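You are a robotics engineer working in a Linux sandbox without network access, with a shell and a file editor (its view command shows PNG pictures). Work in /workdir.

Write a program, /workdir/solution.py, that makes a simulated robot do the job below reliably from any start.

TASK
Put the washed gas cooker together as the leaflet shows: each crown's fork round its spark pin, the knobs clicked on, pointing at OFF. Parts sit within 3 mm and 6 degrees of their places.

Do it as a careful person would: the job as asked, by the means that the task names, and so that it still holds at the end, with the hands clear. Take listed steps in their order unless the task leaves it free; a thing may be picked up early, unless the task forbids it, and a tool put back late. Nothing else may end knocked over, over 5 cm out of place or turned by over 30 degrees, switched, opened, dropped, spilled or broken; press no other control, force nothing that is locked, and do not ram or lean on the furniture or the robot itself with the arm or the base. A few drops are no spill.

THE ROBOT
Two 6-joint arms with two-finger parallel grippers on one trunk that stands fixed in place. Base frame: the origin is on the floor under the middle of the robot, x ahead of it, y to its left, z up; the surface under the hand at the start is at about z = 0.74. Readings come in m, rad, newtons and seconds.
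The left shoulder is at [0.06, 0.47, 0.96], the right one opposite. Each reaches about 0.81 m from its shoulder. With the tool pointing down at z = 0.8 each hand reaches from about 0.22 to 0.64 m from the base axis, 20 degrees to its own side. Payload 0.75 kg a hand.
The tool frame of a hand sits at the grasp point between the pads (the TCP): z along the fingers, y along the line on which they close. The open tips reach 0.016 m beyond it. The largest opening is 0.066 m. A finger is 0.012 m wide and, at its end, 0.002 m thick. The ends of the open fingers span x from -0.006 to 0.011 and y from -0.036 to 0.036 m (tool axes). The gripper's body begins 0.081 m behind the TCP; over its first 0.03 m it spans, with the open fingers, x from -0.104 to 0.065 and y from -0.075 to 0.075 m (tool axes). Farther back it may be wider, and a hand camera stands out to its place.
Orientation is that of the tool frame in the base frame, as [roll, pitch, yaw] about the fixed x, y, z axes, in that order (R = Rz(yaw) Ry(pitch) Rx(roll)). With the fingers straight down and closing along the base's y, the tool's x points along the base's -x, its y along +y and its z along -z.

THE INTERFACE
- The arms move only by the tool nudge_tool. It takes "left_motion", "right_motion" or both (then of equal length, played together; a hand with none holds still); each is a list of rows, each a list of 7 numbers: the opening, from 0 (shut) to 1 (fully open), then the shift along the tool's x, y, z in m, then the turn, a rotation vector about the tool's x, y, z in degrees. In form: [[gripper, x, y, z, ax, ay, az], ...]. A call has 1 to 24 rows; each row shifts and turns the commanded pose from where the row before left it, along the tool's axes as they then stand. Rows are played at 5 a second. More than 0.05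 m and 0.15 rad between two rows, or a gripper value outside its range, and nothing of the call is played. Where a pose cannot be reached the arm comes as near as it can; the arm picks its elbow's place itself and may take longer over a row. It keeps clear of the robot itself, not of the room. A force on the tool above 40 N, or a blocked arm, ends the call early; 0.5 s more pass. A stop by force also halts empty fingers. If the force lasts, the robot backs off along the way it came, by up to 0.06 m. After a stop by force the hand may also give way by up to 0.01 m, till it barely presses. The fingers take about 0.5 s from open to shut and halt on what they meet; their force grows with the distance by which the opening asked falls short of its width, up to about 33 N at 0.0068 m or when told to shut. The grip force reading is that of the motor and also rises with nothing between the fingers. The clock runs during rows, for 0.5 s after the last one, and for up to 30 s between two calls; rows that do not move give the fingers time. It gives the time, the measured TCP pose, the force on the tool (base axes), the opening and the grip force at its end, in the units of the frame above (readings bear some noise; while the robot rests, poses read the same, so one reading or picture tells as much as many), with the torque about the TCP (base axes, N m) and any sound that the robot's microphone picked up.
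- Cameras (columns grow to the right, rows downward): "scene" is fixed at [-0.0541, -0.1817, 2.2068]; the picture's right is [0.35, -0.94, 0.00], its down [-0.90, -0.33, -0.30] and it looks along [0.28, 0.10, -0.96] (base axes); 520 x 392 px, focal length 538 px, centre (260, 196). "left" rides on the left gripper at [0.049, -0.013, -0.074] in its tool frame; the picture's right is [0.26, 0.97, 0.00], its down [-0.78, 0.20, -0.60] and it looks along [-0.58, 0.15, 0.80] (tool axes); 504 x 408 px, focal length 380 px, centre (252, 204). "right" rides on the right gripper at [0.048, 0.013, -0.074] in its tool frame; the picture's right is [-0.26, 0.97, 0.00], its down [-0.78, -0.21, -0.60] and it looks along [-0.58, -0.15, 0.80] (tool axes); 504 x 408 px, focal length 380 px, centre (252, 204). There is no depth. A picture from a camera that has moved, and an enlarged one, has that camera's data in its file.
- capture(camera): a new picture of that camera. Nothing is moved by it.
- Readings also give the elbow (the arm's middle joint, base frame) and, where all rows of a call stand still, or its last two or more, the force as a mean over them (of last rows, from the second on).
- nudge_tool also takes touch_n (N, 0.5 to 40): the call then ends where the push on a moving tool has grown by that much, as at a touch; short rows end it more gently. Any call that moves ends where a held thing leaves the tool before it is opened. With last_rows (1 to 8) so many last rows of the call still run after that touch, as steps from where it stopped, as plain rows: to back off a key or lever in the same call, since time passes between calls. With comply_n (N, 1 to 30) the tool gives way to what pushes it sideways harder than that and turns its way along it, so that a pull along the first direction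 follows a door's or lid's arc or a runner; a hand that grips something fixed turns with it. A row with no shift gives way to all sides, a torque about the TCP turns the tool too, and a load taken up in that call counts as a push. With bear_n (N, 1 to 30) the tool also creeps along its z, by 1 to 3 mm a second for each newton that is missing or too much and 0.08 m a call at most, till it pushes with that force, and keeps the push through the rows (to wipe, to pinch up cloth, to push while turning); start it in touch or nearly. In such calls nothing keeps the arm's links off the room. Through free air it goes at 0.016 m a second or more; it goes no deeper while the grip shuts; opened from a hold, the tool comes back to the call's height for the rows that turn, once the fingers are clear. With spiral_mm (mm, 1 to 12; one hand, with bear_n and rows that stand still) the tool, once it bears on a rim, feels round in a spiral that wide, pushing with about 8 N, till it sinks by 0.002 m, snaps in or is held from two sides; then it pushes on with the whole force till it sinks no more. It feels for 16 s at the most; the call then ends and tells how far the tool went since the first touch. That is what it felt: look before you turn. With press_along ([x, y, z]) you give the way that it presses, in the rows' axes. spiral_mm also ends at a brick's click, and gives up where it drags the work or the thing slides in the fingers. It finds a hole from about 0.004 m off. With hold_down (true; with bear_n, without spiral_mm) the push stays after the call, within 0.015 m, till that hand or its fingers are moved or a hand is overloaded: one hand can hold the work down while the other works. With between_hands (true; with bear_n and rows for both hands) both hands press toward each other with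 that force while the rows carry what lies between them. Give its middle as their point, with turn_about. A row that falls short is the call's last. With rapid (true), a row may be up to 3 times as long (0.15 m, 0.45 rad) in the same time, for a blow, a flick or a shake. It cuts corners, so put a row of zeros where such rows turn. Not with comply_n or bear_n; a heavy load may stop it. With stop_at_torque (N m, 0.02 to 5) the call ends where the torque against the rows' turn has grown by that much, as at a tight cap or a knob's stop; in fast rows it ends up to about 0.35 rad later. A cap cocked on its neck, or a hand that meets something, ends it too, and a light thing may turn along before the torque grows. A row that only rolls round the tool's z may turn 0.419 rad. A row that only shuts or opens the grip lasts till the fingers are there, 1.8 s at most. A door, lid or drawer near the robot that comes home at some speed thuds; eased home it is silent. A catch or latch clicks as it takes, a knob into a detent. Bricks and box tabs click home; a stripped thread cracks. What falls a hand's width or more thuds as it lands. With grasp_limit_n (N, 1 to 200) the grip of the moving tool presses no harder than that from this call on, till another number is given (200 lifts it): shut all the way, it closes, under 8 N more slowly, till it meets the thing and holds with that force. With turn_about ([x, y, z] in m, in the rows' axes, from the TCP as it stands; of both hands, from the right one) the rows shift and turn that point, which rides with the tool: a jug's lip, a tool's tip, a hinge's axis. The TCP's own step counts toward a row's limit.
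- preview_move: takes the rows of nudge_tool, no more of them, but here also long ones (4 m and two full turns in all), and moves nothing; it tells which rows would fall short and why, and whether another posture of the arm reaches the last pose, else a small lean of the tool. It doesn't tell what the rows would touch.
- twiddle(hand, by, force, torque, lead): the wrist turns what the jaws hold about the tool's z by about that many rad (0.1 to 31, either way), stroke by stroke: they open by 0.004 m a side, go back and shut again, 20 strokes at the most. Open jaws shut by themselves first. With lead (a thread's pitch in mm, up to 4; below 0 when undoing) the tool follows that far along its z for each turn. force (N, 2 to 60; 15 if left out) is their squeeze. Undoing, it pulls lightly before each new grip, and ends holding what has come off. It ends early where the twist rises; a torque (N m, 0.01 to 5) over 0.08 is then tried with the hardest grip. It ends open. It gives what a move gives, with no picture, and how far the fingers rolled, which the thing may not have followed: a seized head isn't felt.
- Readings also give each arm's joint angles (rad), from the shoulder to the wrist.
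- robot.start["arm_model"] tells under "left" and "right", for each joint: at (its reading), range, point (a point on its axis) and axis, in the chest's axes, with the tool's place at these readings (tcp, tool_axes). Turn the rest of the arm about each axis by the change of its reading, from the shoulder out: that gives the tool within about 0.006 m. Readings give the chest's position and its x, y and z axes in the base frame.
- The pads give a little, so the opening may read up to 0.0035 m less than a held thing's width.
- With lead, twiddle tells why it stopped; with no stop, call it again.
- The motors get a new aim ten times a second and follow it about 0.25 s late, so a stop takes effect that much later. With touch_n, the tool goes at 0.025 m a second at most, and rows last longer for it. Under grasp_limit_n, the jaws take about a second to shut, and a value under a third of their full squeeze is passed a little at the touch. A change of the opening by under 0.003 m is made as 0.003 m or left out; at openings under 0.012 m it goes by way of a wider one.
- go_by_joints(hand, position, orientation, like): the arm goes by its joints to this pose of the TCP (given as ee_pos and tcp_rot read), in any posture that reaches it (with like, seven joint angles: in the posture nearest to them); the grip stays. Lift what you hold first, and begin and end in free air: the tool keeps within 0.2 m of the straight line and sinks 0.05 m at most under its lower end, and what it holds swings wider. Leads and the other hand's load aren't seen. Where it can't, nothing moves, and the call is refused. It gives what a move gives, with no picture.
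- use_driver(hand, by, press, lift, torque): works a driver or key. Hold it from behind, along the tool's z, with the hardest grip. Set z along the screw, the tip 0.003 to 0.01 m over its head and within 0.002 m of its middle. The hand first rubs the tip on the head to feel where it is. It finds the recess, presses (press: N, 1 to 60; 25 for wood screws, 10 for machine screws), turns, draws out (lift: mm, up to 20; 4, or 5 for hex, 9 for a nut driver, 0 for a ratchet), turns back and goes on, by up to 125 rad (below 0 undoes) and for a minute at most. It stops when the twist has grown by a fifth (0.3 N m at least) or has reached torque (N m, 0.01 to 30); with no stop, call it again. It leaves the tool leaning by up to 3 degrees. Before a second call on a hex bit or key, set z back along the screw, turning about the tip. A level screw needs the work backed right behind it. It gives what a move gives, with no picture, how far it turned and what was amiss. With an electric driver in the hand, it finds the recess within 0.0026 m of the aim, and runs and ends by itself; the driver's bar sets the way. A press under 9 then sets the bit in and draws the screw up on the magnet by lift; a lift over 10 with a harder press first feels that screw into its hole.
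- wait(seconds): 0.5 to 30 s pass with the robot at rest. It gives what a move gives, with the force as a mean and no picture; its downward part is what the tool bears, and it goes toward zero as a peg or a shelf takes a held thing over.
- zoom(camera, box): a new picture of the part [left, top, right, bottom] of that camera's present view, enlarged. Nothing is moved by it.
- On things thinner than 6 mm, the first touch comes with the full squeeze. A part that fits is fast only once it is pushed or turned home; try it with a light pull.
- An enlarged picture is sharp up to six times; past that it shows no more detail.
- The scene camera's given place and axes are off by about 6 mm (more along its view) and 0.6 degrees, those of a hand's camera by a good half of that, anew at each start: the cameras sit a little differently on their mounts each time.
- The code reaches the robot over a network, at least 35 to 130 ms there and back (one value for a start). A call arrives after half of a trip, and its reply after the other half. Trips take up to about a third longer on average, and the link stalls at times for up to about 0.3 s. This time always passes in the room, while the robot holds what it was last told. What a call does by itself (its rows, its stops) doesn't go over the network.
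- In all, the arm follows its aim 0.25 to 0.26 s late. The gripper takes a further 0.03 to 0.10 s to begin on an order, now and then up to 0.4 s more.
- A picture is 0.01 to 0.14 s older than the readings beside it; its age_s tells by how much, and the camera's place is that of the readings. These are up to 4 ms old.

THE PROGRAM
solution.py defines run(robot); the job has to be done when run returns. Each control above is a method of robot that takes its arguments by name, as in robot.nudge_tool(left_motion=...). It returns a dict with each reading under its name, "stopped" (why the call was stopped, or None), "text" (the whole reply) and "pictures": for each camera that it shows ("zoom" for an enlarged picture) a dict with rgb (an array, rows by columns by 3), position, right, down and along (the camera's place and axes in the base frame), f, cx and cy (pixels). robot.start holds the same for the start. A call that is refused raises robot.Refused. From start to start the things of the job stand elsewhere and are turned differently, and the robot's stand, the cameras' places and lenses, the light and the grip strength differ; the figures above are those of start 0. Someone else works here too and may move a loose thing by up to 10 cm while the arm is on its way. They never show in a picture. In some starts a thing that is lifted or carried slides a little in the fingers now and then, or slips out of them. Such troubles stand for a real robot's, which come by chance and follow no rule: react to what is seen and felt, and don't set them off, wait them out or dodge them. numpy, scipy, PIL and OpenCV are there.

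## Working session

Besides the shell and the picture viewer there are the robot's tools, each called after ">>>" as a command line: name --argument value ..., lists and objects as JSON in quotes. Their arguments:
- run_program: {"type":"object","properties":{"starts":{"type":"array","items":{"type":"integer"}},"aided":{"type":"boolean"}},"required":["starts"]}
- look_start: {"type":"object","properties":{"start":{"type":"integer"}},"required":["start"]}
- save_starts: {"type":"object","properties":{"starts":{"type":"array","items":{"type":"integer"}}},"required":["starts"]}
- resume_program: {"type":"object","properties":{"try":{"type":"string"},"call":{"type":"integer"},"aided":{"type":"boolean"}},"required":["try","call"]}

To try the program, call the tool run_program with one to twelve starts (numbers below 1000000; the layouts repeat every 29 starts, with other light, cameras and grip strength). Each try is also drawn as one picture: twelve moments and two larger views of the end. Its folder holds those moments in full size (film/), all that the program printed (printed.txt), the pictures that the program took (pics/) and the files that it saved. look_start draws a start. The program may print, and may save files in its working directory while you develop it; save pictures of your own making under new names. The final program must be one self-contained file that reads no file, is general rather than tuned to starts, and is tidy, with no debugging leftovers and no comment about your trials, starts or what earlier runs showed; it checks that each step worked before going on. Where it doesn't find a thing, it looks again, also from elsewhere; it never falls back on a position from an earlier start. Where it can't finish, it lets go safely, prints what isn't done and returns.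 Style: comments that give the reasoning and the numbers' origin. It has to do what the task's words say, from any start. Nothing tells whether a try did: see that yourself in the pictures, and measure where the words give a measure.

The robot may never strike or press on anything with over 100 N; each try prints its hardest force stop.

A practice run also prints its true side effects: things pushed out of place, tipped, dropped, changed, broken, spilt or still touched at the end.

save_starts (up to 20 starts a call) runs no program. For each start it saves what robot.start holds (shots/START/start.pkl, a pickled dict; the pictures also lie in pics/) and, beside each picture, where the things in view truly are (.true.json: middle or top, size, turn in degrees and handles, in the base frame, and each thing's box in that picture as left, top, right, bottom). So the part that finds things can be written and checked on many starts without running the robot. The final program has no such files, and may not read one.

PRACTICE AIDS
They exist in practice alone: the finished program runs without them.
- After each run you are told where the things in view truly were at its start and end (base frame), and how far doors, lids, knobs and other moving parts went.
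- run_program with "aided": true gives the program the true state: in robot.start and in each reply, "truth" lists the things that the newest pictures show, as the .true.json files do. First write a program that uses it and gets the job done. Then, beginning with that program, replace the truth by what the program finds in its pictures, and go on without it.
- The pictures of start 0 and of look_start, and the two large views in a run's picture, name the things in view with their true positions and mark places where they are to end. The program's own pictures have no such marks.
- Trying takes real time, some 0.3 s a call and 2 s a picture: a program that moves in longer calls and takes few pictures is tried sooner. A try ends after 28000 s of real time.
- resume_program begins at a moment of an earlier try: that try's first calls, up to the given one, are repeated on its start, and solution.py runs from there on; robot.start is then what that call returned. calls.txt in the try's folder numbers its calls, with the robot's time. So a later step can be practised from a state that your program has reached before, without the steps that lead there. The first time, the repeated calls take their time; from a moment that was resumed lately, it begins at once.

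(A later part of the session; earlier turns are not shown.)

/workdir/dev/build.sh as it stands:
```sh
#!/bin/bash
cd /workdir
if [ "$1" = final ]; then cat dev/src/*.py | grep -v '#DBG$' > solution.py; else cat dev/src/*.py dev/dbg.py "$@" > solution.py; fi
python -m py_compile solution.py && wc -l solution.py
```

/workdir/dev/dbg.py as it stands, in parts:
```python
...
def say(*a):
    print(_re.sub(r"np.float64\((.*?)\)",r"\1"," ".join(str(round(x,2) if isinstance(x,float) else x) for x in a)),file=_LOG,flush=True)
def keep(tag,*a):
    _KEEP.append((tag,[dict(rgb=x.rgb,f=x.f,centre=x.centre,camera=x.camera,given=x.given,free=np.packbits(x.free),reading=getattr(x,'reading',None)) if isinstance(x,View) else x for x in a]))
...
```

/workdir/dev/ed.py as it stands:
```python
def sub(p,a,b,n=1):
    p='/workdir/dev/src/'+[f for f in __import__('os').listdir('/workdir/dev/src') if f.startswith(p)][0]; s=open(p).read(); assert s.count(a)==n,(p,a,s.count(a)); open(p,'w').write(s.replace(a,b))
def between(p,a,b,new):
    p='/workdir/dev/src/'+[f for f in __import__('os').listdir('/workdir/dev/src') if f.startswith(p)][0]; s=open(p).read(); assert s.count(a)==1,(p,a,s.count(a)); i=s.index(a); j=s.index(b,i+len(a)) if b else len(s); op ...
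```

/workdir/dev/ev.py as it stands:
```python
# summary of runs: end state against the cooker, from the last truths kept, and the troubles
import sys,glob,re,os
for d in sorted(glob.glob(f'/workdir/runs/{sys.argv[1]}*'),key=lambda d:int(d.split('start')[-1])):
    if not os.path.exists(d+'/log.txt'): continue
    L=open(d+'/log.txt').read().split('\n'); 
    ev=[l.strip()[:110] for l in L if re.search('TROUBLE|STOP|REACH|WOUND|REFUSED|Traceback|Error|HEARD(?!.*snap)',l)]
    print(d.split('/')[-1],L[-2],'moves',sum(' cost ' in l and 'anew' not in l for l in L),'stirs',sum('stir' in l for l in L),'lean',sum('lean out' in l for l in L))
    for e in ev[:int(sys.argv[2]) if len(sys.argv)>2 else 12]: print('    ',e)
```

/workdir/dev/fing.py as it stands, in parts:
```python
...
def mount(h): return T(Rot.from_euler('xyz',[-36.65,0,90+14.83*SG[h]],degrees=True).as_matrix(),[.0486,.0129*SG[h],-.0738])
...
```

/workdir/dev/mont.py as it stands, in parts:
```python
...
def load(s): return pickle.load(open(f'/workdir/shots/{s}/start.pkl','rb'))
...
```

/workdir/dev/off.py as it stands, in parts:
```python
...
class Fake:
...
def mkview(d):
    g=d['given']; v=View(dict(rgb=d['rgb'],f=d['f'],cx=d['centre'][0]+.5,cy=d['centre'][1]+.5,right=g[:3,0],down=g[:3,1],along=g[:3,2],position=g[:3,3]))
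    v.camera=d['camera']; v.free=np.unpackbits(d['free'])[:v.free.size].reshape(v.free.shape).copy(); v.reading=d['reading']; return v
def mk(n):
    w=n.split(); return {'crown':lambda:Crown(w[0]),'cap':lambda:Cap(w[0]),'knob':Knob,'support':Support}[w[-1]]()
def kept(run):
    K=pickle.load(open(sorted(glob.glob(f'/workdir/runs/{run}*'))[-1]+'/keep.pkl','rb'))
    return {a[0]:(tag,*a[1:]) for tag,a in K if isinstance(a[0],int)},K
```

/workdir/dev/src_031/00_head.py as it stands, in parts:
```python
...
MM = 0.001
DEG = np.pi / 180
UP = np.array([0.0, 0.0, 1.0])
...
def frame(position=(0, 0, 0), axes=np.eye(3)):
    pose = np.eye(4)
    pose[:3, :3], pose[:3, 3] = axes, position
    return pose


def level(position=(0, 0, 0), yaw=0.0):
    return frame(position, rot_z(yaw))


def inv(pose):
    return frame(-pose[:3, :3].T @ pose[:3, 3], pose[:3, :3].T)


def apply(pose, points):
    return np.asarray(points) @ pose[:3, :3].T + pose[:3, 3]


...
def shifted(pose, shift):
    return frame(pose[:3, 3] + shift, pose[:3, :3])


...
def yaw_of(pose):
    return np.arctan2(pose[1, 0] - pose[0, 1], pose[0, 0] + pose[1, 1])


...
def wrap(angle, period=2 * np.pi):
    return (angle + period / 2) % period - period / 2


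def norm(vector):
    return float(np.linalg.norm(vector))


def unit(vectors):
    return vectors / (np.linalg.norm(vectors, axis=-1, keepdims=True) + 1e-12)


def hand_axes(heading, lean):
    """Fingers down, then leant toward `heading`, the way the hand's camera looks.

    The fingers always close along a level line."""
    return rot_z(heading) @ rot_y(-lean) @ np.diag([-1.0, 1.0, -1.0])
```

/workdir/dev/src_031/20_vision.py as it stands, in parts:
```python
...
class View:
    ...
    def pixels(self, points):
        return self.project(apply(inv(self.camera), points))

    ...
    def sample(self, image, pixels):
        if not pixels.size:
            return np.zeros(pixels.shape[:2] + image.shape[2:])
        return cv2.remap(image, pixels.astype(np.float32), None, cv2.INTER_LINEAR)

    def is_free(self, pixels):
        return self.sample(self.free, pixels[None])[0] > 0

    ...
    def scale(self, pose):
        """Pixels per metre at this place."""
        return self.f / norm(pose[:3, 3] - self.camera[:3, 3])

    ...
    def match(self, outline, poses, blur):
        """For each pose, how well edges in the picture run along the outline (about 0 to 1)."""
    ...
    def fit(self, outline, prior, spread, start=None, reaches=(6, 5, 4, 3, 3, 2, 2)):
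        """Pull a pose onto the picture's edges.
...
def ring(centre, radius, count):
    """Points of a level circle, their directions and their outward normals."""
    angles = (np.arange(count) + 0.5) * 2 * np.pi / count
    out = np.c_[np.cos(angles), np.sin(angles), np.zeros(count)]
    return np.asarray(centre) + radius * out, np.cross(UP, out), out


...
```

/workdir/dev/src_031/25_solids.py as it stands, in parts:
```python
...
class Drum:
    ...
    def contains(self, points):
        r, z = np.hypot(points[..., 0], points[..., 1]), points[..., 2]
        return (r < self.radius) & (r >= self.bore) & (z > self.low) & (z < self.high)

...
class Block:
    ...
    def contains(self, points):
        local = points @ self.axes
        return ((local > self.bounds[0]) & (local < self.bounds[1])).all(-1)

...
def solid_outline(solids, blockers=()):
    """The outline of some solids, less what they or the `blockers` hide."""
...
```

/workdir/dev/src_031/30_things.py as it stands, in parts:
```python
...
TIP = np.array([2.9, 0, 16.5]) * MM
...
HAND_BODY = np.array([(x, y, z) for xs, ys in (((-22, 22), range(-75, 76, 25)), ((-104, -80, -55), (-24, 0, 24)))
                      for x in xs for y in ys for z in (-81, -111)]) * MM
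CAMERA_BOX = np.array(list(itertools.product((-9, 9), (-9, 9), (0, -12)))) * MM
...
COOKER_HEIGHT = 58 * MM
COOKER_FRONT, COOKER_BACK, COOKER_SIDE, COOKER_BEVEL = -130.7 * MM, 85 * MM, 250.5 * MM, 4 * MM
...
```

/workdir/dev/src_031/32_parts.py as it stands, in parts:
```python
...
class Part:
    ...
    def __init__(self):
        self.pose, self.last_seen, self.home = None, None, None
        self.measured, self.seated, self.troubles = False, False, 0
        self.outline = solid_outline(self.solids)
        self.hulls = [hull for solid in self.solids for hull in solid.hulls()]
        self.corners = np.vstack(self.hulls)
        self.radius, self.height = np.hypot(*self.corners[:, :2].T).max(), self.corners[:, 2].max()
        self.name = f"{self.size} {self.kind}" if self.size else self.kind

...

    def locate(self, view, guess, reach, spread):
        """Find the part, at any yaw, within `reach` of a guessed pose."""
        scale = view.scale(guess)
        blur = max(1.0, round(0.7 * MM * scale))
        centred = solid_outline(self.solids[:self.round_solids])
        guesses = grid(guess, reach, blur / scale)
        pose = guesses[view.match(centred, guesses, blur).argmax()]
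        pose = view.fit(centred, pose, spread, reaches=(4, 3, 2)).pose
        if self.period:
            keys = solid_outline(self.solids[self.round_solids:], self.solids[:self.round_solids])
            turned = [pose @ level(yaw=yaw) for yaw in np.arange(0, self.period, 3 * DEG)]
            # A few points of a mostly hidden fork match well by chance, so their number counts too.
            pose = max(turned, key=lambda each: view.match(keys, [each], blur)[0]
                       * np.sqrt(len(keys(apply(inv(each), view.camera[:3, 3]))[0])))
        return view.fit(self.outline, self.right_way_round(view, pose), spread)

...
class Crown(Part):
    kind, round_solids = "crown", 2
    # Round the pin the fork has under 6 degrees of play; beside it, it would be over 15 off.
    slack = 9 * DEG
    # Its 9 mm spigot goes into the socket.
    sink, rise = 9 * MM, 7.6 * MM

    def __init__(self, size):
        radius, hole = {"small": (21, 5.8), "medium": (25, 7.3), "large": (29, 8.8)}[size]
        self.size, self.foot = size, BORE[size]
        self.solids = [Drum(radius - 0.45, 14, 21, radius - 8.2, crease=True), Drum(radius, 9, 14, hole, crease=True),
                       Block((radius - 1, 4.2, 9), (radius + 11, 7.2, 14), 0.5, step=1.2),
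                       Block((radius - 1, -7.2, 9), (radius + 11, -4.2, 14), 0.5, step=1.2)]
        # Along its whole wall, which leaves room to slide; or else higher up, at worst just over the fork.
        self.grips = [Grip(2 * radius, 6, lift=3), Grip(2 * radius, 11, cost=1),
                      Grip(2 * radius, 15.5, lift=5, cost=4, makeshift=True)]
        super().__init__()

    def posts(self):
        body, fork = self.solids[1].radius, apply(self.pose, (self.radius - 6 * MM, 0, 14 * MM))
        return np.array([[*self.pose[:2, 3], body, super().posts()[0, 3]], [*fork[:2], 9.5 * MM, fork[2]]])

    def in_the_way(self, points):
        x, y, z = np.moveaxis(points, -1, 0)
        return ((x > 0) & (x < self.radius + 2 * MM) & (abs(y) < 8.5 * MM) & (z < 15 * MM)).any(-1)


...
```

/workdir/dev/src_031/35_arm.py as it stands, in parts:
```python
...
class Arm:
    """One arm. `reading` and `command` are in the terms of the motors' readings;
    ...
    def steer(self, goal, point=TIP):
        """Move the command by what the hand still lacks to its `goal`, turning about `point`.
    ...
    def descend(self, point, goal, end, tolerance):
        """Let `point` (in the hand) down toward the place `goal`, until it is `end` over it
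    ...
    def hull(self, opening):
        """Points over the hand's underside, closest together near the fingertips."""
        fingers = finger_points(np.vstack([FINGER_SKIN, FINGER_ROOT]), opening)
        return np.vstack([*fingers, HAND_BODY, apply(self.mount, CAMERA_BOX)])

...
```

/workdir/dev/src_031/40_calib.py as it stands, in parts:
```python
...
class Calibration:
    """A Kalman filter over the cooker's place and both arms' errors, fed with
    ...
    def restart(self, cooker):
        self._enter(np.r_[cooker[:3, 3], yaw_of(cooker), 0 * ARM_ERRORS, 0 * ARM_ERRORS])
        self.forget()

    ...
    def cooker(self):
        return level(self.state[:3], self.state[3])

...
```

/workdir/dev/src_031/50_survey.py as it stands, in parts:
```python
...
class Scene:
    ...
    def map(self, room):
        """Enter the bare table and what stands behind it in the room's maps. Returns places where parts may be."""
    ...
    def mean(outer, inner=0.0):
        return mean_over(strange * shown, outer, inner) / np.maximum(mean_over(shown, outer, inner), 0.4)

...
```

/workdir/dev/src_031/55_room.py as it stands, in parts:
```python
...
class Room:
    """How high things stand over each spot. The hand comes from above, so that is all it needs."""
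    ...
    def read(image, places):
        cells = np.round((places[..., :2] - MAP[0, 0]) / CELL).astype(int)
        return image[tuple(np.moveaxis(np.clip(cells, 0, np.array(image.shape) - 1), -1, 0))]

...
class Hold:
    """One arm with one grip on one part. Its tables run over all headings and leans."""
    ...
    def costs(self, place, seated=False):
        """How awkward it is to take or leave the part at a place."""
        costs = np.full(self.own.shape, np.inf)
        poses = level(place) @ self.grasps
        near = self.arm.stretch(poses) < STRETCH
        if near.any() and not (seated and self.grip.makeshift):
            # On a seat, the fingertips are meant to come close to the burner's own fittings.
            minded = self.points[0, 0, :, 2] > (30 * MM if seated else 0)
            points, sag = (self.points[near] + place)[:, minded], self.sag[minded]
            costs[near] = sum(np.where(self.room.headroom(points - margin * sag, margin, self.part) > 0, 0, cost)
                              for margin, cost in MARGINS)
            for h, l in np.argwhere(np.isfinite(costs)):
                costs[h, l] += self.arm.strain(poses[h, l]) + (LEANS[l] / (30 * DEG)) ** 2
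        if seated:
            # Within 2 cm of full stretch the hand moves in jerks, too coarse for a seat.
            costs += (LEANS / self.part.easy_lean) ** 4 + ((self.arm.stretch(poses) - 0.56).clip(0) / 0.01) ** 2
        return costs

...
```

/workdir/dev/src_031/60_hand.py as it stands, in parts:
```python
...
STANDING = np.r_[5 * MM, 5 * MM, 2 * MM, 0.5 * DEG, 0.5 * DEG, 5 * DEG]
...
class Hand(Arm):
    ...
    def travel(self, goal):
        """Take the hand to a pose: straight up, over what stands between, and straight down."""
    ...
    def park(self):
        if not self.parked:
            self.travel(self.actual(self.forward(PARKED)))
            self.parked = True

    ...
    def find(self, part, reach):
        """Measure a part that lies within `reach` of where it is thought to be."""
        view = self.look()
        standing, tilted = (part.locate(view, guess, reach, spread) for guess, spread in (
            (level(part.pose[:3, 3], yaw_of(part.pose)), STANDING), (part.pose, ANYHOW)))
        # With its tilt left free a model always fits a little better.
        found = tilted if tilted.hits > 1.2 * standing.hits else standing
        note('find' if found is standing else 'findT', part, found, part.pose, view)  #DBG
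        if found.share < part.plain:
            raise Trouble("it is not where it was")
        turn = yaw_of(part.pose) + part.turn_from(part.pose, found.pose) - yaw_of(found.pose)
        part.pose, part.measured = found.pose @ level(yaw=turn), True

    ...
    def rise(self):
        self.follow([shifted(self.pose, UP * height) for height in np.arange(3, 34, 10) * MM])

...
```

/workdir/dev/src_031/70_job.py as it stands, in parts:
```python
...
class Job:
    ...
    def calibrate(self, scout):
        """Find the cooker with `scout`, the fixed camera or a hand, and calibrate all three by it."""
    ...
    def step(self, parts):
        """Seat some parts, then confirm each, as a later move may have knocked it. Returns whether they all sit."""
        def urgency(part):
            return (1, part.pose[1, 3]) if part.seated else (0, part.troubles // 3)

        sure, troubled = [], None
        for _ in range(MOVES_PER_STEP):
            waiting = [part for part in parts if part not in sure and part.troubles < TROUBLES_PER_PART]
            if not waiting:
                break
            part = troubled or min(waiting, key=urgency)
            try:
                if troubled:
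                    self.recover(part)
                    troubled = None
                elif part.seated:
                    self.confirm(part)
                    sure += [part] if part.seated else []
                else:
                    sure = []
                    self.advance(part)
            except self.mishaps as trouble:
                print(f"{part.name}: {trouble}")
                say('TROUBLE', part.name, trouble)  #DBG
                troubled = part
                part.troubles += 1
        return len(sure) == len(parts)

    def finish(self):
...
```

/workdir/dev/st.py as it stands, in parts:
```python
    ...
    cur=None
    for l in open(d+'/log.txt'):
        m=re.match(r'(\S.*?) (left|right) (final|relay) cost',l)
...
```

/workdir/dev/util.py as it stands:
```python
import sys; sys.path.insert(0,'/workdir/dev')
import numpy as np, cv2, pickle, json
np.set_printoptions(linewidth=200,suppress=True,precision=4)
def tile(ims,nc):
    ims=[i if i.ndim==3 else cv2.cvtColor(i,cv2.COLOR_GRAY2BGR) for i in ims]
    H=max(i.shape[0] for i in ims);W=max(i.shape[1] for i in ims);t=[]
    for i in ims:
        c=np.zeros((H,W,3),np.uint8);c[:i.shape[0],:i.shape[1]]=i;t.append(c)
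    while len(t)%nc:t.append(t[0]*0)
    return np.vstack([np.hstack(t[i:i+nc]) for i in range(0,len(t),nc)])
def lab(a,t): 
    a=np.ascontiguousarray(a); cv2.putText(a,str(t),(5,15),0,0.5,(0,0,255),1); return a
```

View /workdir/dev/a.png

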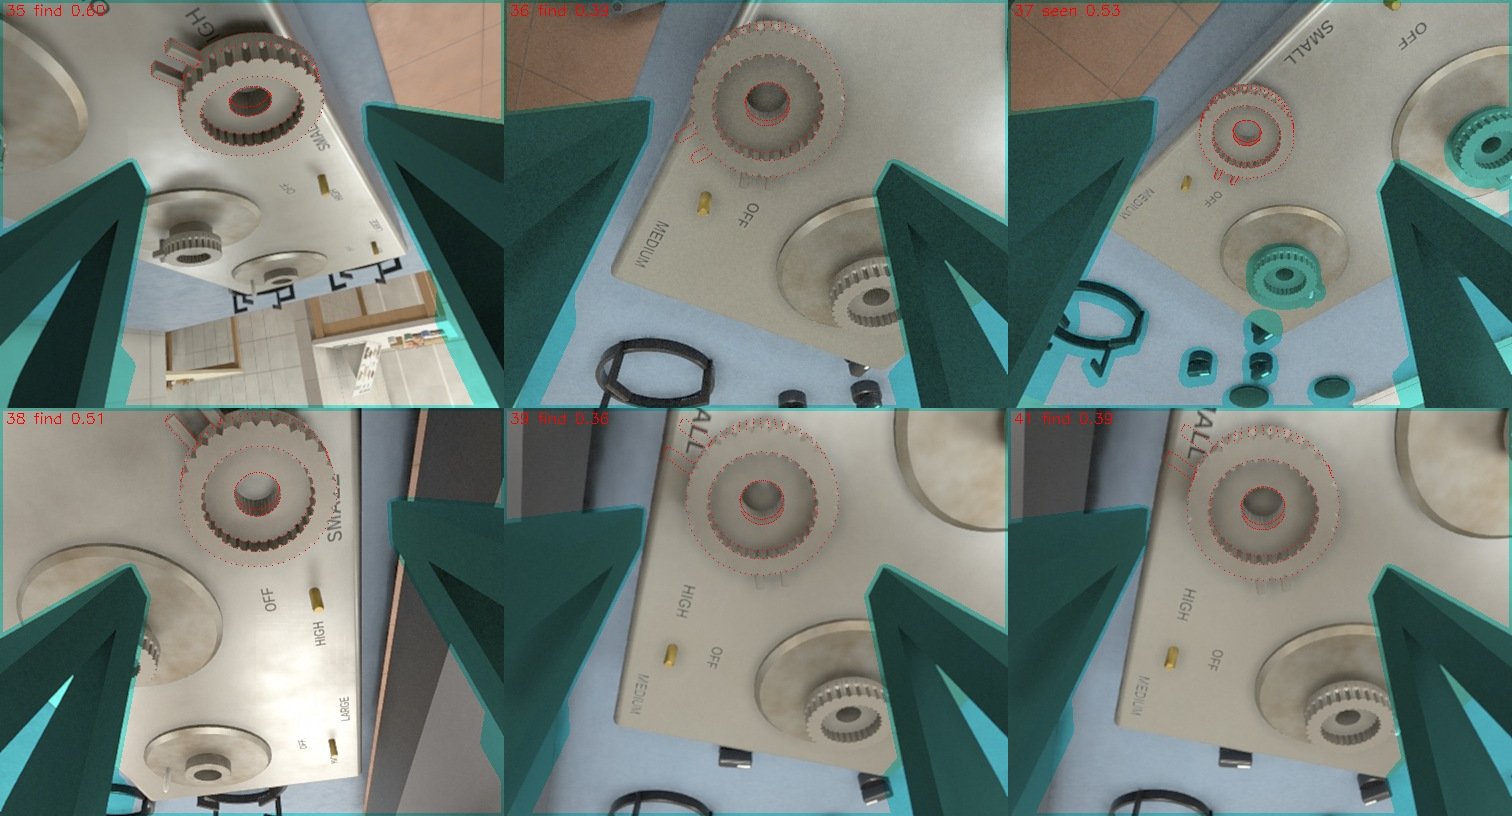

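```bash
cd /workdir/dev; cat off.py | head -50; sed -n 1,40p tr.py
```

```text
from util import *
import glob,time
exec(''.join(l for f in sorted(glob.glob('/workdir/dev/src/*.py')) for l in open(f) if not l.rstrip().endswith('#DBG')))
class Fake:
    def __init__(s,start): s.start=start
def NOM(h): return frame([.0486,.0129*(1 if h=='right' else -1),-.0738],Rotation.from_euler('xyz',[-36.65,0,90+14.83*(1 if h=='right' else -1)],degrees=True).as_matrix())
def overlay(v,outline,pose,a=None,col=(0,0,255),k=1):
    if a is None: a=cv2.resize((255*(v.rgb[:,:,::-1]/255.)**.6).astype(np.uint8),None,fx=k,fy=k,interpolation=cv2.INTER_CUBIC)
    P,_=outline(apply(inv(pose),v.camera[:3,3])); uv=v.pixels(apply(pose,P))
    for u in np.round((uv[v.is_free(uv)]+.5)*k-.5).astype(int): a[u[1],u[0]]=col
    return a
def T6(p): return (to_twist(p)*[1e3,1e3,1e3,57.3,57.3,57.3]).round(1)
def mkview(d):
    g=d['given']; v=View(dict(rgb=d['rgb'],f=d['f'],cx=d['centre'][0]+.5,cy=d['centre'][1]+.5,right=g[:3,0],down=g[:3,1],along=g[:3,2],position=g[:3,3]))
    v.camera=d['camera']; v.free=np.unpackbits(d['free'])[:v.free.size].reshape(v.free.shape).copy(); v.reading=d['reading']; return v
def mk(n):
    w=n.split(); return {'crown':lambda:Crown(w[0]),'cap':lambda:Cap(w[0]),'knob':Knob,'support':Support}[w[-1]]()
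def kept(run):
    K=pickle.load(open(sorted(glob.glob(f'/workdir/runs/{run}*'))[-1]+'/keep.pkl','rb'))
    return {a[0]:(tag,*a[1:]) for tag,a in K if isinstance(a[0],int)},K
from off import *
import sys
N,K=kept(sys.argv[1]); a,b=map(int,sys.argv[2].split('-')); last=None
for n in range(a,b+1):
    if n not in N or not N[n][-1]: continue
    s=[(x['name'].replace('flame ','').replace('round pot ',''),*np.round(np.array(x['centre'])*1e3).astype(int).tolist(),int(x['yaw']),x['tilt']) for x in N[n][-1] if any(w in x['name'] for w in sys.argv[3:])]
    d=[e for e in s if not last or e not in last]; last=s
    if d: print(n,N[n][0],N[n][1],str(d).replace("'",'').replace(',',''))
```

```bash
cd /workdir/dev; cat > t50.py <<'EOF'
from off import *
import sys,collections
rows=[]
for d in sorted(glob.glob('/workdir/runs/02[789]*')+glob.glob('/workdir/runs/031*')):
    try: N,K=kept(d.split('/')[-1]+'' ) if False else (None,pickle.load(open(d+'/keep.pkl','rb')))
    except Exception as e: continue
    log={int(m.group(1)):float(m.group(2)) for m in __import__('re').finditer(r'\[(\d+)/c\d+\] \w+ [\w ]* share ([\d.]+)',open(d+'/log.txt').read())}
    for tag,a in K:
        if tag in('find','findT'):
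            n,name,pose,prior,view,truth=a
            if not truth: continue
            c=[x for x in truth if x['name'].replace('flame ','').replace('round ','').replace('gas ','')==name]
            if not c: rows.append((d[-12:],n,name,log[n],None,None,view,prior,None)); continue
            def P(x):
                y=np.radians(x['yaw']+90); p=np.array(x['centre'])-(5.5e-3*np.array([np.cos(y),np.sin(y),0]) if 'crown' in name else 0); return p,y
            x=min(c,key=lambda x:norm(P(x)[0][:2]-pose[:2,3])); p,y=P(x); per=mk(name).period
            rows.append((d[-12:],n,name,log[n],norm(p[:2]-pose[:2,3])*1e3,np.degrees(wrap(yaw_of(pose)-y,per)) if per else 0,view,prior,(p,y,x['tilt'])))
pickle.dump(rows,open('finds.pkl','wb'))
print(len(rows))
for k in ('crown','cap','support','knob'):
    R=[r for r in rows if k in r[2] and r[4] is not None]
    good=[r for r in R if r[4]<12 and abs(r[5])<8]
    print(k,len(R),len(good),np.percentile([r[3] for r in good],[0,2,10,50]).round(2))
    print('   bad',[(r[0][-11:].replace('_start',':'),r[1],r[3],round(r[4]),round(r[5]),r[8][2]) for r in R if not(r[4]<12 and abs(r[5])<8)])
print([(r[0],r[1],r[2],r[3]) for r in rows if r[4] is None])
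EOF
python t50.py
```

```text
604
crown 229 200 [0.39 0.46 0.49 0.58]
   bad [('/028:1', 35, 0.48, 6, -123, 0), ('029:10', 39, 0.48, 4, -124, 0), ('029:11', 14, 0.02, 39, -117, 0), ('029:15', 37, 0.52, 4, -147, 0), ('029:18', 24, 0.5, 1, -146, 0), ('029:19', 17, 0.63, 8, 11, 0), ('029:19', 19, 0.53, 5, -125, 0), ('/029:8', 33, 0.71, 3, 30, 0), ('/029:8', 35, 0.64, 4, 20, 0), ('031:17', 39, 0.36, 5, -135, 0), ('031:17', 41, 0.39, 5, -135, 0), ('031:17', 43, 0.39, 5, -135, 0), ('031:17', 45, 0.37, 5, -135, 0), ('031:17', 47, 0.4, 5, -135, 0), ('031:17', 50, 0.4, 5, -135, 0), ('031:17', 52, 0.39, 5, -135, 0), ('031:17', 54, 0.37, 5, -135, 0), ('031:24', 22, 0.67, 8, -54, 0), ('031:24', 24, 0.56, 7, -21, 0), ('031:25', 13, 0.24, 22, 39, 0), ('031:25', 35, 0.59, 3, -50, 0), ('031:25', 37, 0.56, 2, -126, 0), ('031:26', 36, 0.39, 1, -53, 0), ('031:26', 38, 0.39, 1, -53, 0), ('031:26', 42, 0.38, 2, -52, 0), ('031:26', 44, 0.37, 2, -52, 0), ('031:26', 46, 0.36, 1, -52, 0), ('031:26', 48, 0.38, 1, -52, 0), ('031:26', 50, 0.38, 2, -54, 0)]
cap 151 146 [0.65 0.79 0.84 0.92]
   bad [('/028:0', 49, 0.85, 13, 0, 0), ('/028:0', 68, 0.98, 12, 0, 0), ('/028:5', 61, 0.91, 13, 0, 0), ('029:10', 71, 0.2, 73, 0, 0), ('029:12', 55, 0.04, 54, 0, 0)]
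support 83 83 [0.45 0.7  0.75 0.79]
   bad []
knob 141 137 [0.53 0.64 0.68 0.78]
   bad [('/028:0', 116, 0.83, 15, 0, 0), ('/028:0', 124, 0.76, 13, 0, 0), ('/028:0', 135, 0.89, 16, 2, 0), ('031:27', 133, 0.12, 29, 55, 0)]
[]
```

```bash
cd /workdir/dev; python - <<'EOF'
import cv2,glob,sys
from util import *
L=[('028_start1',35),('029_start10',39),('029_start15',37),('029_start18',24),('029_start19',17),('029_start19',19),('029_start8',33),('029_start8',35),('031_start24',22),('031_start24',24),('031_start25',35),('031_start25',37)]
ims=[cv2.imread(f'/workdir/runs/{d}/o{i:03d}.jpg')[:290,60:440] for d,i in L]
cv2.imwrite('a.png',tile(ims,4))
EOF
```

```text
(no output)
```

View /workdir/dev/a.png

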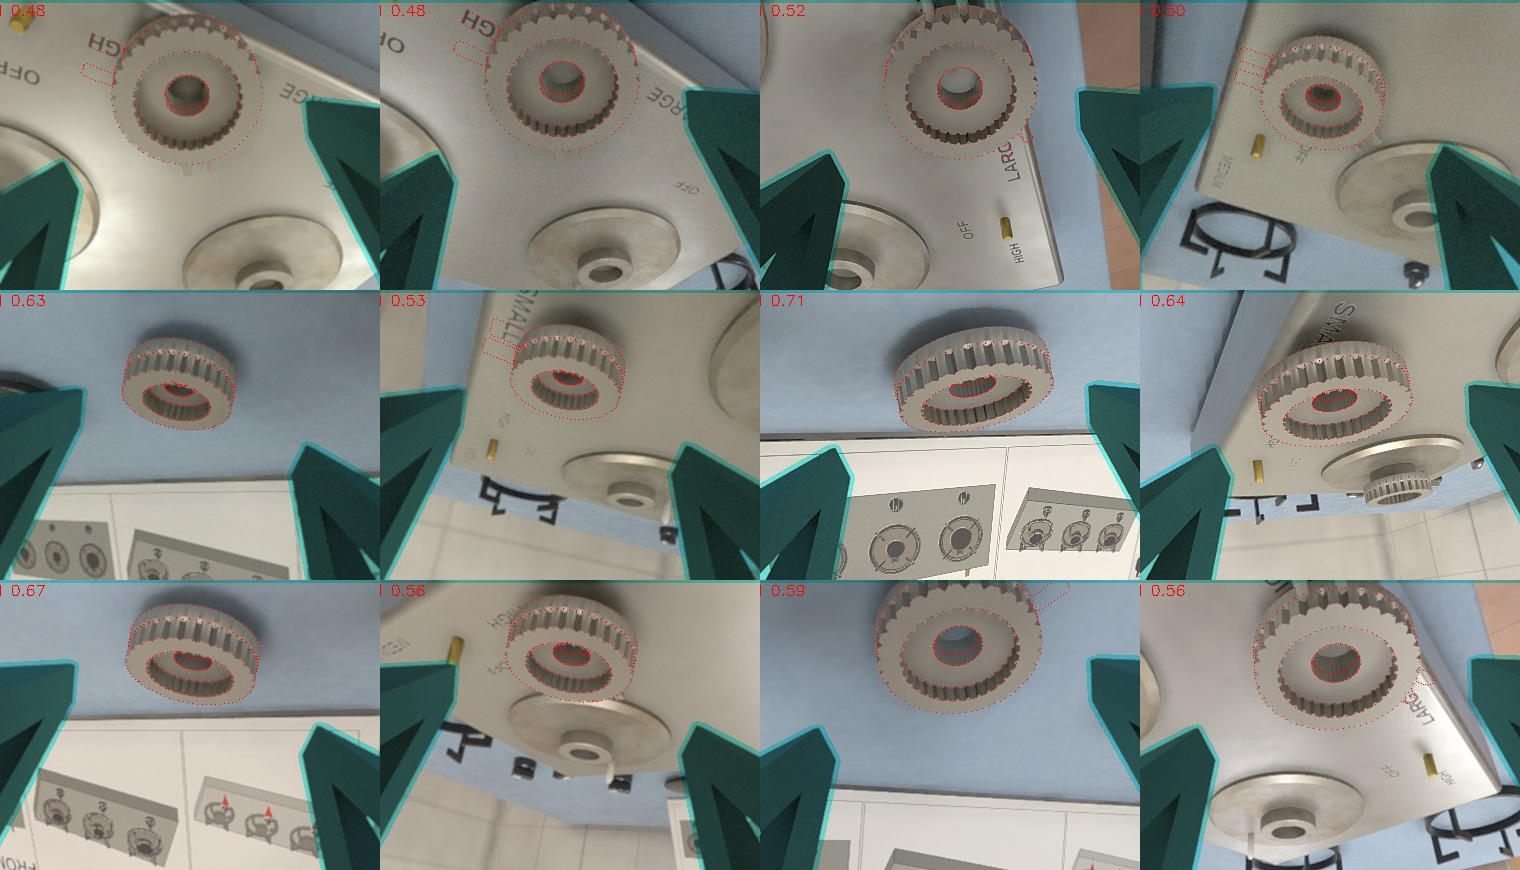

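```bash
cd /workdir/dev; cat > t51.py <<'EOF'
from off import *
import sys
rows=[]
for d in sorted(glob.glob('/workdir/runs/02[789]*')+glob.glob('/workdir/runs/031*')):
    K=pickle.load(open(d+'/keep.pkl','rb'))
    for tag,a in K:
        if tag in('find','findT','check','seen','held') and 'crown' in a[1]:
            n,name,pose,prior,view,truth=a
            if not truth: continue
            c=[x for x in truth if x['name'].replace('flame ','')==name]
            if not c: continue
            x=c[0]; y=np.radians(x['yaw']+90); p=np.array(x['centre'])-5.5e-3*np.array([np.cos(y),np.sin(y),0])
            if tag!='held' and norm(p[:2]-pose[:2,3])<16*MM: rows.append((d[-12:].replace('_start',':').split('/')[-1],n,tag,name,pose,prior,view,y))
pickle.dump(rows,open('crowns.pkl','wb'))
for t in ('seen','find','check'):
    R=[r for r in rows if r[2].startswith(t)]
    print(t,len(R),'wrong',[(r[0],r[1],round(np.degrees(wrap(yaw_of(r[4])-r[7])))) for r in R if abs(wrap(yaw_of(r[4])-r[7]))>12*DEG] if t!='find' else '')
print('prior wrong',[(r[0],r[1],round(np.degrees(wrap(yaw_of(r[5])-r[7])))) for r in rows if r[2].startswith('find') and abs(wrap(yaw_of(r[5])-r[7]))>12*DEG])
EOF
python t51.py
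```

```text
seen 109 wrong []
find 227 wrong 
check 181 wrong [('029:19', 49, -18)]
prior wrong [('028:1', 36, -123), ('028:4', 27, 14), ('029:10', 40, -124), ('029:15', 38, -147), ('029:18', 25, -146), ('029:19', 20, -125), ('029:8', 35, 29), ('029:8', 36, 20), ('031:17', 48, -135), ('031:24', 24, -62), ('031:24', 25, -21), ('031:25', 37, -48), ('031:25', 38, -126)]
```

```bash
cd /workdir/dev; cat > t52.py <<'EOF'
from off import *
import multiprocessing as mp
cv2.setNumThreads(1)
rows=pickle.load(open('crowns.pkl','rb'))
def f(r):
    run,n,tag,name,pose,prior,view,y=r; v=mkview(view); p=mk(name)
    blur=max(1.0,round(0.7*MM*v.scale(pose)))
    pose=v.fit(solid_outline(p.solids[:2]),pose,STANDING,reaches=(3,2)).pose
    pose=pose@level(yaw=y-yaw_of(pose))
    keys=solid_outline(p.solids[2:],p.solids[:2]); R=p.solids[1].radius
    top=ring((0,0,21*MM),R-4.5*MM,24)[0]; px=v.pixels(apply(pose,top)); ref=np.median(v.sample(v.rgb,px[None])[0][v.is_free(px)],0)
    tops=np.array([(R+x*MM,s*5.7*MM,14*MM) for x in np.arange(1.5,10.1,1) for s in(1,-1)])
    out=[]
    for yaw in np.arange(0,360,3):
        e=pose@level(yaw=yaw*DEG); eye=apply(inv(e),v.camera[:3,3]); P,_=keys(eye)
        nv=v.is_free(v.pixels(apply(e,P))).sum() if len(P) else 0
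        m=v.match(keys,[e],blur)[0]*len(P)
        rays=tops[:,None]+np.geomspace(3*MM,70*MM,24)[:,None]*unit(eye-tops)[:,None]
        px=v.pixels(apply(e,tops)); ok=~np.any([s.contains(rays).any(1) for s in p.solids[:2]],0)&v.is_free(px)
        col=v.sample(v.rgb,px[None])[0][ok]; ratio=np.log((col+4.)/(ref+4.)); g=ratio.mean(-1); h=np.linalg.norm(ratio-g[:,None],axis=-1)
        out.append((m,len(P),nv,ok.sum(),np.mean(abs(g)) if ok.any() else 0,np.mean(h) if ok.any() else 0))
    return np.array(out)
with mp.Pool(8) as P: O=P.map(f,rows)
pickle.dump(O,open('crowns2.pkl','wb'))
EOF
nproc; time python t52.py; cat > t53.py <<'EOF'
import pickle,numpy as np
np.set_printoptions(linewidth=200,suppress=True,precision=2)
rows=pickle.load(open('crowns.pkl','rb')); O=pickle.load(open('crowns2.pkl','rb'))
yaw=(np.arange(0,360,3)+180)%360-180; near=abs(yaw)<=6; far=abs(yaw)>=15
for t in ('seen','find','check'):
    T=[];F=[]
    for r,o in zip(rows,O):
        if r[2].startswith(t):
            s=o[:,0]/np.sqrt(np.maximum(o[:,1],1)); a=np.where(near,s,-9).argmax(); b=np.where(far,s,-9).argmax()
            T.append([s[a],*o[a,2:]]); F.append([s[b],*o[b,2:]])
    T=np.array(T);F=np.array(F); print(t); print(np.percentile(T,[0,2,5,10,50,90,98,100],axis=0).T); print(np.percentile(F,[0,2,5,10,50,90,98,100],axis=0).T)
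EOF
python t53.py
```

```text
2
seen
[[ 0.4   0.55  0.72  1.93  2.63  3.14  3.54  3.64]
 [32.   34.16 35.   37.8  49.   64.   64.   64.  ]
 [14.   14.   14.   15.   18.   18.   18.   18.  ]
 [ 0.01  0.02  0.03  0.03  0.08  0.2   0.62  0.73]
 [ 0.01  0.01  0.01  0.01  0.01  0.05  0.2   0.26]]
[[ 0.15  0.34  0.37  0.42  0.74  1.58  1.75  1.94]
 [30.   32.64 38.   41.   47.   62.4  64.   64.  ]
 [14.   14.   15.4  16.   18.   18.   18.   18.  ]
 [ 0.04  0.06  0.07  0.09  0.21  0.43  0.56  0.67]
 [ 0.03  0.03  0.04  0.08  0.19  0.3   0.33  0.34]]
find
[[ 0.    0.03  0.22  0.44  1.71  2.54  3.    3.31]
 [ 0.    2.52 14.3  23.2  36.   63.4  64.   64.  ]
 [ 0.    0.    6.    9.6  15.   18.   18.   18.  ]
 [ 0.    0.    0.02  0.03  0.09  0.19  0.31  0.54]
 [ 0.    0.    0.01  0.01  0.02  0.03  0.05  0.05]]
[[ 0.07  0.09  0.15  0.21  0.57  1.19  1.92  2.73]
 [ 1.    2.52 14.6  25.6  42.   62.   64.   64.  ]
 [ 0.    0.    5.6  10.   17.   18.   18.   18.  ]
 [ 0.    0.    0.04  0.07  0.16  0.35  0.49  0.66]
 [ 0.    0.    0.03  0.03  0.07  0.23  0.35  0.38]]
check
[[ 0.35  0.49  0.62  1.03  1.63  2.29  2.96  3.82]
 [12.   24.6  30.   32.   38.   51.   64.   64.  ]
 [ 3.   10.2  12.   14.   15.   18.   18.   18.  ]
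 [ 0.02  0.02  0.03  0.04  0.08  0.18  0.32  1.37]
 [ 0.    0.01  0.01  0.01  0.01  0.02  0.04  0.07]]
[[-0.04  0.08  0.16  0.28  0.55  0.88  1.1   1.3 ]
 [29.   33.6  35.   35.   42.   58.   62.   62.  ]
 [12.   14.   14.   14.   17.   18.   18.   18.  ]
 [ 0.03  0.04  0.06  0.07  0.16  0.3   0.42  0.65]
 [ 0.01  0.01  0.01  0.02  0.03  0.05  0.06  0.09]]
real	0m34.376s
user	1m6.864s
sys	0m0.666s
```

```bash
cd /workdir/dev; cat >> t53.py <<'EOF'
print()
def S(o,kg,kh): return o[:,0]/np.sqrt(np.maximum(o[:,1],1))/(1+(o[:,4]*kg)**2+(o[:,5]*kh)**2)
for kg,kh in ((0,0),(3,0),(0,12),(3,12),(5,20)):
  for bonus in (0,0.5,0.8,1.1,1.5):
    res=[]
    for t in ('seen','find','check'):
        e1=e2=n=0
        for r,o in zip(rows,O):
            if r[2].startswith(t):
                s=S(o,kg,kh); n+=1
                e1+=abs(yaw[(s+bonus*np.exp(-0.5*(yaw/15)**2)).argmax()])>9
                e2+=np.mean([abs(yaw[(s+bonus*np.exp(-0.5*(((yaw-d+180)%360-180)/15)**2)).argmax()])>9 for d in (-120,-60,-25,25,60,120,180)])
        res.append((int(e1),round(e2/n,2)))
    print(kg,kh,bonus,res)
EOF
python t53.py | tail -25 | sed 's/np.float64//g'
```

```text
0 0 0 [(2, (0.02)), (27, (0.12)), (3, (0.02))]
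0 0 0.5 [(0, (0.03)), (10, (0.13)), (1, (0.03))]
0 0 0.8 [(0, (0.03)), (1, (0.15)), (0, (0.05))]
0 0 1.1 [(0, (0.05)), (1, (0.2)), (0, (0.08))]
0 0 1.5 [(0, (0.07)), (0, (0.3)), (0, (0.22))]
3 0 0 [(3, (0.03)), (26, (0.11)), (3, (0.02))]
3 0 0.5 [(0, (0.04)), (4, (0.13)), (1, (0.03))]
3 0 0.8 [(0, (0.05)), (1, (0.17)), (0, (0.06))]
3 0 1.1 [(0, (0.06)), (1, (0.23)), (0, (0.12))]
3 0 1.5 [(0, (0.08)), (0, (0.39)), (0, (0.3))]
0 12 0 [(1, (0.01)), (23, (0.1)), (3, (0.02))]
0 12 0.5 [(0, (0.02)), (6, (0.12)), (1, (0.03))]
0 12 0.8 [(0, (0.04)), (0, (0.16)), (0, (0.05))]
0 12 1.1 [(0, (0.06)), (0, (0.22)), (0, (0.09))]
0 12 1.5 [(0, (0.08)), (0, (0.38)), (0, (0.23))]
3 12 0 [(3, (0.03)), (24, (0.11)), (2, (0.01))]
3 12 0.5 [(0, (0.04)), (4, (0.13)), (0, (0.03))]
3 12 0.8 [(0, (0.05)), (0, (0.18)), (0, (0.06))]
3 12 1.1 [(0, (0.07)), (0, (0.26)), (0, (0.13))]
3 12 1.5 [(0, (0.08)), (0, (0.48)), (0, (0.34))]
5 20 0 [(2, (0.02)), (21, (0.09)), (3, (0.02))]
5 20 0.5 [(0, (0.04)), (2, (0.15)), (0, (0.04))]
5 20 0.8 [(0, (0.06)), (0, (0.25)), (0, (0.11))]
5 20 1.1 [(0, (0.07)), (0, (0.44)), (0, (0.23))]
5 20 1.5 [(0, (0.12)), (0, (0.67)), (0, (0.52))]
```

```bash
cd /workdir/runs; python - <<'EOF'
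import re,glob,collections,numpy as np
D=collections.defaultdict(list)
for d in glob.glob('02[789]*')+glob.glob('031*'):
    for m in re.finditer(r'\] (held|check|cooker) (?:small |medium |large |pot )?(\w*) share ([\d.]+)',open(d+'/log.txt').read()): D[m.group(1),m.group(2)].append(float(m.group(3)))
for k in sorted(D): print(k,len(D[k]),sorted(D[k])[:12],np.median(D[k]))
EOF
cd ../dev; python ev.py 031 2>&1 | cut -c1-200 | grep -v "not where it was" | head -50
```

```text
('check', 'cap') 246 [0.83, 0.85, 0.85, 0.85, 0.86, 0.86, 0.86, 0.86, 0.86, 0.86, 0.86, 0.86] 0.93
('check', 'crown') 185 [0.12, 0.13, 0.14, 0.45, 0.47, 0.5, 0.5, 0.51, 0.51, 0.51, 0.51, 0.51] 0.6
('check', 'knob') 235 [0.58, 0.61, 0.62, 0.62, 0.63, 0.64, 0.65, 0.66, 0.67, 0.68, 0.68, 0.68] 0.8
('check', 'support') 244 [0.51, 0.55, 0.58, 0.59, 0.61, 0.61, 0.61, 0.61, 0.61, 0.62, 0.63, 0.63] 0.72
('cooker', '') 1565 [0.0, 0.0, 0.0, 0.0, 0.0, 0.0, 0.0, 0.0, 0.0, 0.0, 0.0, 0.0] 0.77
('held', 'cap') 285 [0.77, 0.78, 0.79, 0.81, 0.82, 0.82, 0.82, 0.83, 0.83, 0.83, 0.83, 0.84] 0.93
('held', 'crown') 321 [0.14, 0.31, 0.33, 0.34, 0.35, 0.35, 0.35, 0.36, 0.36, 0.37, 0.37, 0.37] 0.49
('held', 'knob') 289 [0.53, 0.55, 0.55, 0.56, 0.57, 0.6, 0.62, 0.64, 0.66, 0.66, 0.66, 0.66] 0.85
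('held', 'support') 240 [0.55, 0.55, 0.55, 0.55, 0.56, 0.56, 0.56, 0.58, 0.58, 0.59, 0.59, 0.59] 0.7
031_start12 calls 704 real 1377 moves 17 stirs 27 lean 0
     TROUBLE small crown the fingers did not close on it
031_start17 calls 381 real 771 moves 14 stirs 2 lean 0
     STOP 127 stopped in row 15 (right hand): the held thing left the tool; the commanded pose is now the measured 
     TROUBLE medium crown the right arm stopped: stopped in row 15 (right hand): the held thing left the tool; the 
031_start20 calls 796 real 1513 moves 19 stirs 23 lean 0
031_start21 calls 722 real 1357 moves 16 stirs 15 lean 0
031_start22 calls 747 real 1390 moves 18 stirs 23 lean 0
031_start23 calls 734 real 1440 moves 17 stirs 20 lean 0
031_start24 calls 815 real 1435 moves 20 stirs 15 lean 0
     TROUBLE small cap the fingers did not close on it
031_start25 calls 714 real 1268 moves 18 stirs 13 lean 0
031_start26 calls 351 real 680 moves 12 stirs 3 lean 0
031_start27 calls 671 real 1253 moves 18 stirs 13 lean 0
```

```bash
cd /workdir/dev; cat t18.py; python - <<'EOF'
from ed import *
sub('32','''    def locate(self, view, guess, reach, spread):
        """Find the part, at any yaw, within `reach` of a guessed pose."""''','''    def locate(self, view, guess, reach, spread, trusted=False):
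        """Find the part, at any yaw, within `reach` of a guessed pose. A `trusted` guess
        keeps its yaw unless the part has been moved or plainly shows another."""''')
between('32','''            turned = [pose @ level(yaw=yaw) for yaw''','''        return view.fit(self.outline, self.right_way_round''','''            turns = np.arange(0, self.period, 3 * DEG)
            # A few points of a mostly hidden fork match well by chance, so their number counts too.
            scores = [view.match(keys, [each], blur)[0] * np.sqrt(len(keys(apply(inv(each), view.camera[:3, 3]))[0]))
                      for each in (pose @ level(yaw=turn) for turn in turns)]
            # A plain fork scores about 2; where it is hidden or faint, lettering can score 1 more than it.
            if trusted and norm((pose - guess)[:2, 3]) < 12 * MM:
                scores += 1.3 * np.exp(-0.5 * (wrap(turns, self.period) / (15 * DEG)) ** 2)
            pose = pose @ level(yaw=turns[np.argmax(scores)])
''')
sub('32','''    slack = 9 * DEG
''','''    slack = 9 * DEG
    # It has nearly the colour of the cooker's top.
    plain = 0.3
''')
sub('60','part.locate(view, guess, reach, spread) for guess','part.locate(view, guess, reach, spread, trusted=True) for guess')
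sub('32','''        self.measured, self.seated, self.troubles = False, False, 0
''','''        self.measured, self.seated, self.troubles, self.shunned = False, False, 0, []
''')
sub('55','''        if seated:
            # Within 2 cm''','''        # Trouble would merely repeat itself in the same pose, so the hand is turned by some 25 degrees.
        for pose in self.part.shunned:
            if norm(pose[:3, 3] - place) < 0.12:
                costs += np.exp(((poses[..., :3, :3] * pose[:3, :3]).sum((2, 3)) - 3) / (25 * DEG) ** 2)
        if seated:
            # Within 2 cm''')
sub('70','''                part.troubles += 1
''','''                part.troubles += 1
                part.shunned += [hand.pose for hand in self.hands if not hand.parked]
''')
EOF
```

```text
from off import *
import json
rng=np.random.default_rng(int(sys.argv[1])); rnd=int(sys.argv[1])>0
def mk(n):
    w=n.split(); return {'crown':lambda:Crown(w[0]),'cap':lambda:Cap(w[0]),'knob':Knob,'support':Support}[w[-1]]()
F=[]
for s in range(int(sys.argv[2]),int(sys.argv[3])):
    th={}
    for c in ['scene','left','right']:
        for t in json.load(open(f'shots/{s}/pics/000_{c}.true.json'))['things']: th[(t['name'],tuple(t['centre']))]=t
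    rob=Fake(pickle.load(open(f'shots/{s}/start.pkl','rb'))); arms=[Arm(rob,x) for x in('left','right')]; cal=Calibration(arms); parts=[]
    for t in th.values():
        if 'cooker' in t['name']: cal.put_cooker(level(t['centre'][:2]+[.798],(t['yaw']+90)*DEG)@level([.015,0,0]))
        elif 'leaf' not in t['name']:
            p=mk(t['name']); yaw=(t['yaw']+90)*DEG; p.pose=level(t['centre'][:2]+[.74],yaw)@level([-.0055*(p.kind=='crown'),0,0],rng.uniform(0,7)*rnd); parts.append(p)
    room=Room(cal,parts); room.bare[:]=1; room.bare[MAP[...,0]<.25]=0; room.bare[MAP[...,0]>.66]=0; o=f'{s} n{len(parts)}:'; t0=time.time()
    for kind in('crown','cap','pot support','knob'):
        ps=[p for p in parts if p.kind==kind]; ys=sorted(BURNERS,key=lambda y:apply(cal.cooker,[0,y,0])[1]); ps.sort(key=lambda p:p.pose[1,3])
        for k,p in enumerate(ps):
            y=BURNERS[['large','small','medium'].index(p.size)] if p.size else ys[k]
            p.home=level([STEM_X*(kind=='knob'),y,p.rise]); o+=' '+kind[-2:]
            for it in range(4):
                a=min(arms,key=lambda a:norm(a.shoulder-p.pose[:3,3])); d=p.pose[:3,3]-a.shoulder
                info=f"{s} {p.name} it{it} at {p.pose[:2,3].round(2)} d={norm(d[:2]):.3f} off={wrap(yaw_of(p.pose)-np.arctan2(d[1],d[0]),np.pi)/DEG:.0f} back={apply(inv(cal.cooker),p.pose[:3,3])[:2].round(2)}"
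                try: m,fin=plan(room,arms,p)
                except Trouble: F.append('FAIL '+info+str([int(np.isfinite(Hold(room,a,p,g).costs(p.pose[:3,3])).sum()) for g in p.grips])); p.pose=room.seat(p); break
                lean=np.arccos(-m.grasp[2,2])/DEG
                if m.cost>9 or it>1: F.append(info+f' cost {m.cost:.1f} lean {lean:.0f} grip{p.grips.index(m.grip)} {fin}')
                o+=f"{m.arm.side[0].upper()}{lean:.0f}"+('' if fin else 'ct'[int(m.target[2,3]<.76)]); p.pose=m.target
                if fin: break
    if len(sys.argv)>4: print(o,f'{time.time()-t0:.0f}s',flush=True)
print('\n'.join(F))
```

```bash
cd /workdir/dev; python - <<'EOF'
from ed import *
sub('32','''            scores = [view.match(keys, [each], blur)[0] * np.sqrt(len(keys(apply(inv(each), view.camera[:3, 3]))[0]))
                      for each in (pose @ level(yaw=turn) for turn in turns)]''','''            scores = np.array([view.match(keys, [each], blur)[0] * np.sqrt(len(keys(inv(each)[:3] @ view.camera[:, 3])[0]))
                               for each in (pose @ level(yaw=turn) for turn in turns)])''')
EOF
sed -i 's/cal.put_cooker(/cal.restart(/; s/@level(\[.015,0,0\])/@level([.0125,0,0])/' t18.py
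cat > t54.py <<'EOF'
from off import *
rob=Fake(pickle.load(open('shots/13/start.pkl','rb'))); arms=[Arm(rob,x) for x in('left','right')]; cal=Calibration(arms)
cx=float(sys.argv[2]); cal.restart(level([cx+.0125,0.06,.798],0)); p=mk(sys.argv[1]); room=Room(cal,[p]); room.bare[:]=1
R=p.solids[p.round_solids-1].radius/MM
p.grips=p.grips+[eval(g) for g in sys.argv[3:]]
H=[Hold(room,arms[0],p,g) for g in p.grips]
print('gap ',' '.join(f'{y:3d}' for y in range(0,150,10)))
for gap in list(range(30,100,10))+[120,150,180]:
    o=[]
    for y in range(0,150,10):
        pl=np.array([cx+.0975+gap*MM,y*MM,.74]); p.pose=level(pl)
        ok=[np.isfinite(h.costs(pl)+h.own).sum()>0 for h in H]
        o.append('  '+(str(ok.index(True)) if any(ok) else '-'))
    print(f'{gap:4d}',' '.join(o))
EOF
cd ..; python dev/t54.py 'small cap' 0.447 'Grip(2*R,6,lift=0,back=8)' 'Grip(2*R,7,back=12)' 'Grip(2*R,7,back=R+5)'; python - <<'EOF'
import json
for s in range(29):
    th={}
    for c in ['scene','left','right']:
        for t in json.load(open(f'shots/{s}/pics/000_{c}.true.json'))['things']: th[(t['name'],tuple(t['centre']))]=t
    print(s,[t['centre'][:2] for t in th.values() if 'cooker' in t['name']][0],end='; ')
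EOF
```

```text
gap    0  10  20  30  40  50  60  70  80  90 100 110 120 130 140
  30   -   -   -   -   -   -   -   -   -   -   -   -   0   0   0
  40   -   -   -   -   -   -   -   -   -   0   0   0   0   0   0
  50   -   -   -   -   -   -   -   -   -   0   0   0   0   0   0
  60   -   -   -   -   -   -   -   -   1   0   0   0   0   0   0
  70   -   -   -   -   -   -   1   0   0   0   0   0   0   0   0
  80   -   -   -   -   -   2   0   0   0   0   0   0   0   0   0
  90   -   -   -   0   0   0   0   0   0   0   0   0   0   0   0
 120   -   -   3   3   1   0   0   0   0   0   0   0   0   0   0
 150   -   -   -   -   -   3   3   2   1   1   0   0   0   0   0
 180   -   -   -   -   -   -   -   -   -   3   3   3   3   1   1
0 [0.358, 0.0]; 1 [0.37, -0.018]; 2 [0.356, 0.016]; 3 [0.392, 0.108]; 4 [0.375, -0.019]; 5 [0.383, 0.11]; 6 [0.326, 0.02]; 7 [0.366, -0.015]; 8 [0.376, 0.021]; 9 [0.313, 0.144]; 10 [0.381, -0.032]; 11 [0.378, -0.104]; 12 [0.313, -0.061]; 13 [0.447, 0.064]; 14 [0.316, 0.03]; 15 [0.371, -0.048]; 16 [0.383, 0.06]; 17 [0.325, 0.065]; 18 [0.333, 0.01]; 19 [0.364, -0.069]; 20 [0.361, -0.028]; 21 [0.378, -0.044]; 22 [0.366, -0.036]; 23 [0.356, 0.1]; 24 [0.366, -0.047]; 25 [0.37, 0.036]; 26 [0.416, 0.135]; 27 [0.327, 0.06]; 28 [0.419, 0.0]; 
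```

```bash
cd /workdir/dev; cat > e13.py <<'EOF'
def _exp(robot):
    J=Job(robot); J.calibrate(J.scene); room=J.room
    for h,yc in ((J.hands[0],83*MM),):
        J.park(but=h); h.grip=0.5; h.opening=33*MM
        for lean in (15,25,30,35,40,45,50):
            axes=hand_axes(yaw_of(room.cooker),lean*DEG); tip=apply(room.cooker,(COOKER_BACK+40*MM,yc,-COOKER_HEIGHT))
            g=frame(tip-axes@TIP,axes)
            h.travel(shifted(g,UP*60*MM))
            for z in (50,40): h.steer(shifted(g,UP*z*MM))
            r=h.descend(TIP,tip,-4*MM,2*MM)
            P=apply(h.pose,h.hull(h.width)); low=lambda A:(apply(h.pose,A)[:,2].min()-room.cooker[2,3])/MM
            print(f'lean {lean} real {np.arccos(-h.pose[2,2])/DEG:.1f} tip {r/MM:.1f} fingers {(P[:,2].min()-room.table)/MM:.1f} box {low(apply(h.mount,CAMERA_BOX)):.1f} eye {low(h.mount[None,:3,3]):.1f} body {low(HAND_BODY):.1f}',h.force)
            h.rise()
    J.park()
_run=_exp
EOF
./build.sh dev/e13.py
```

```text
1852 solution.py
```

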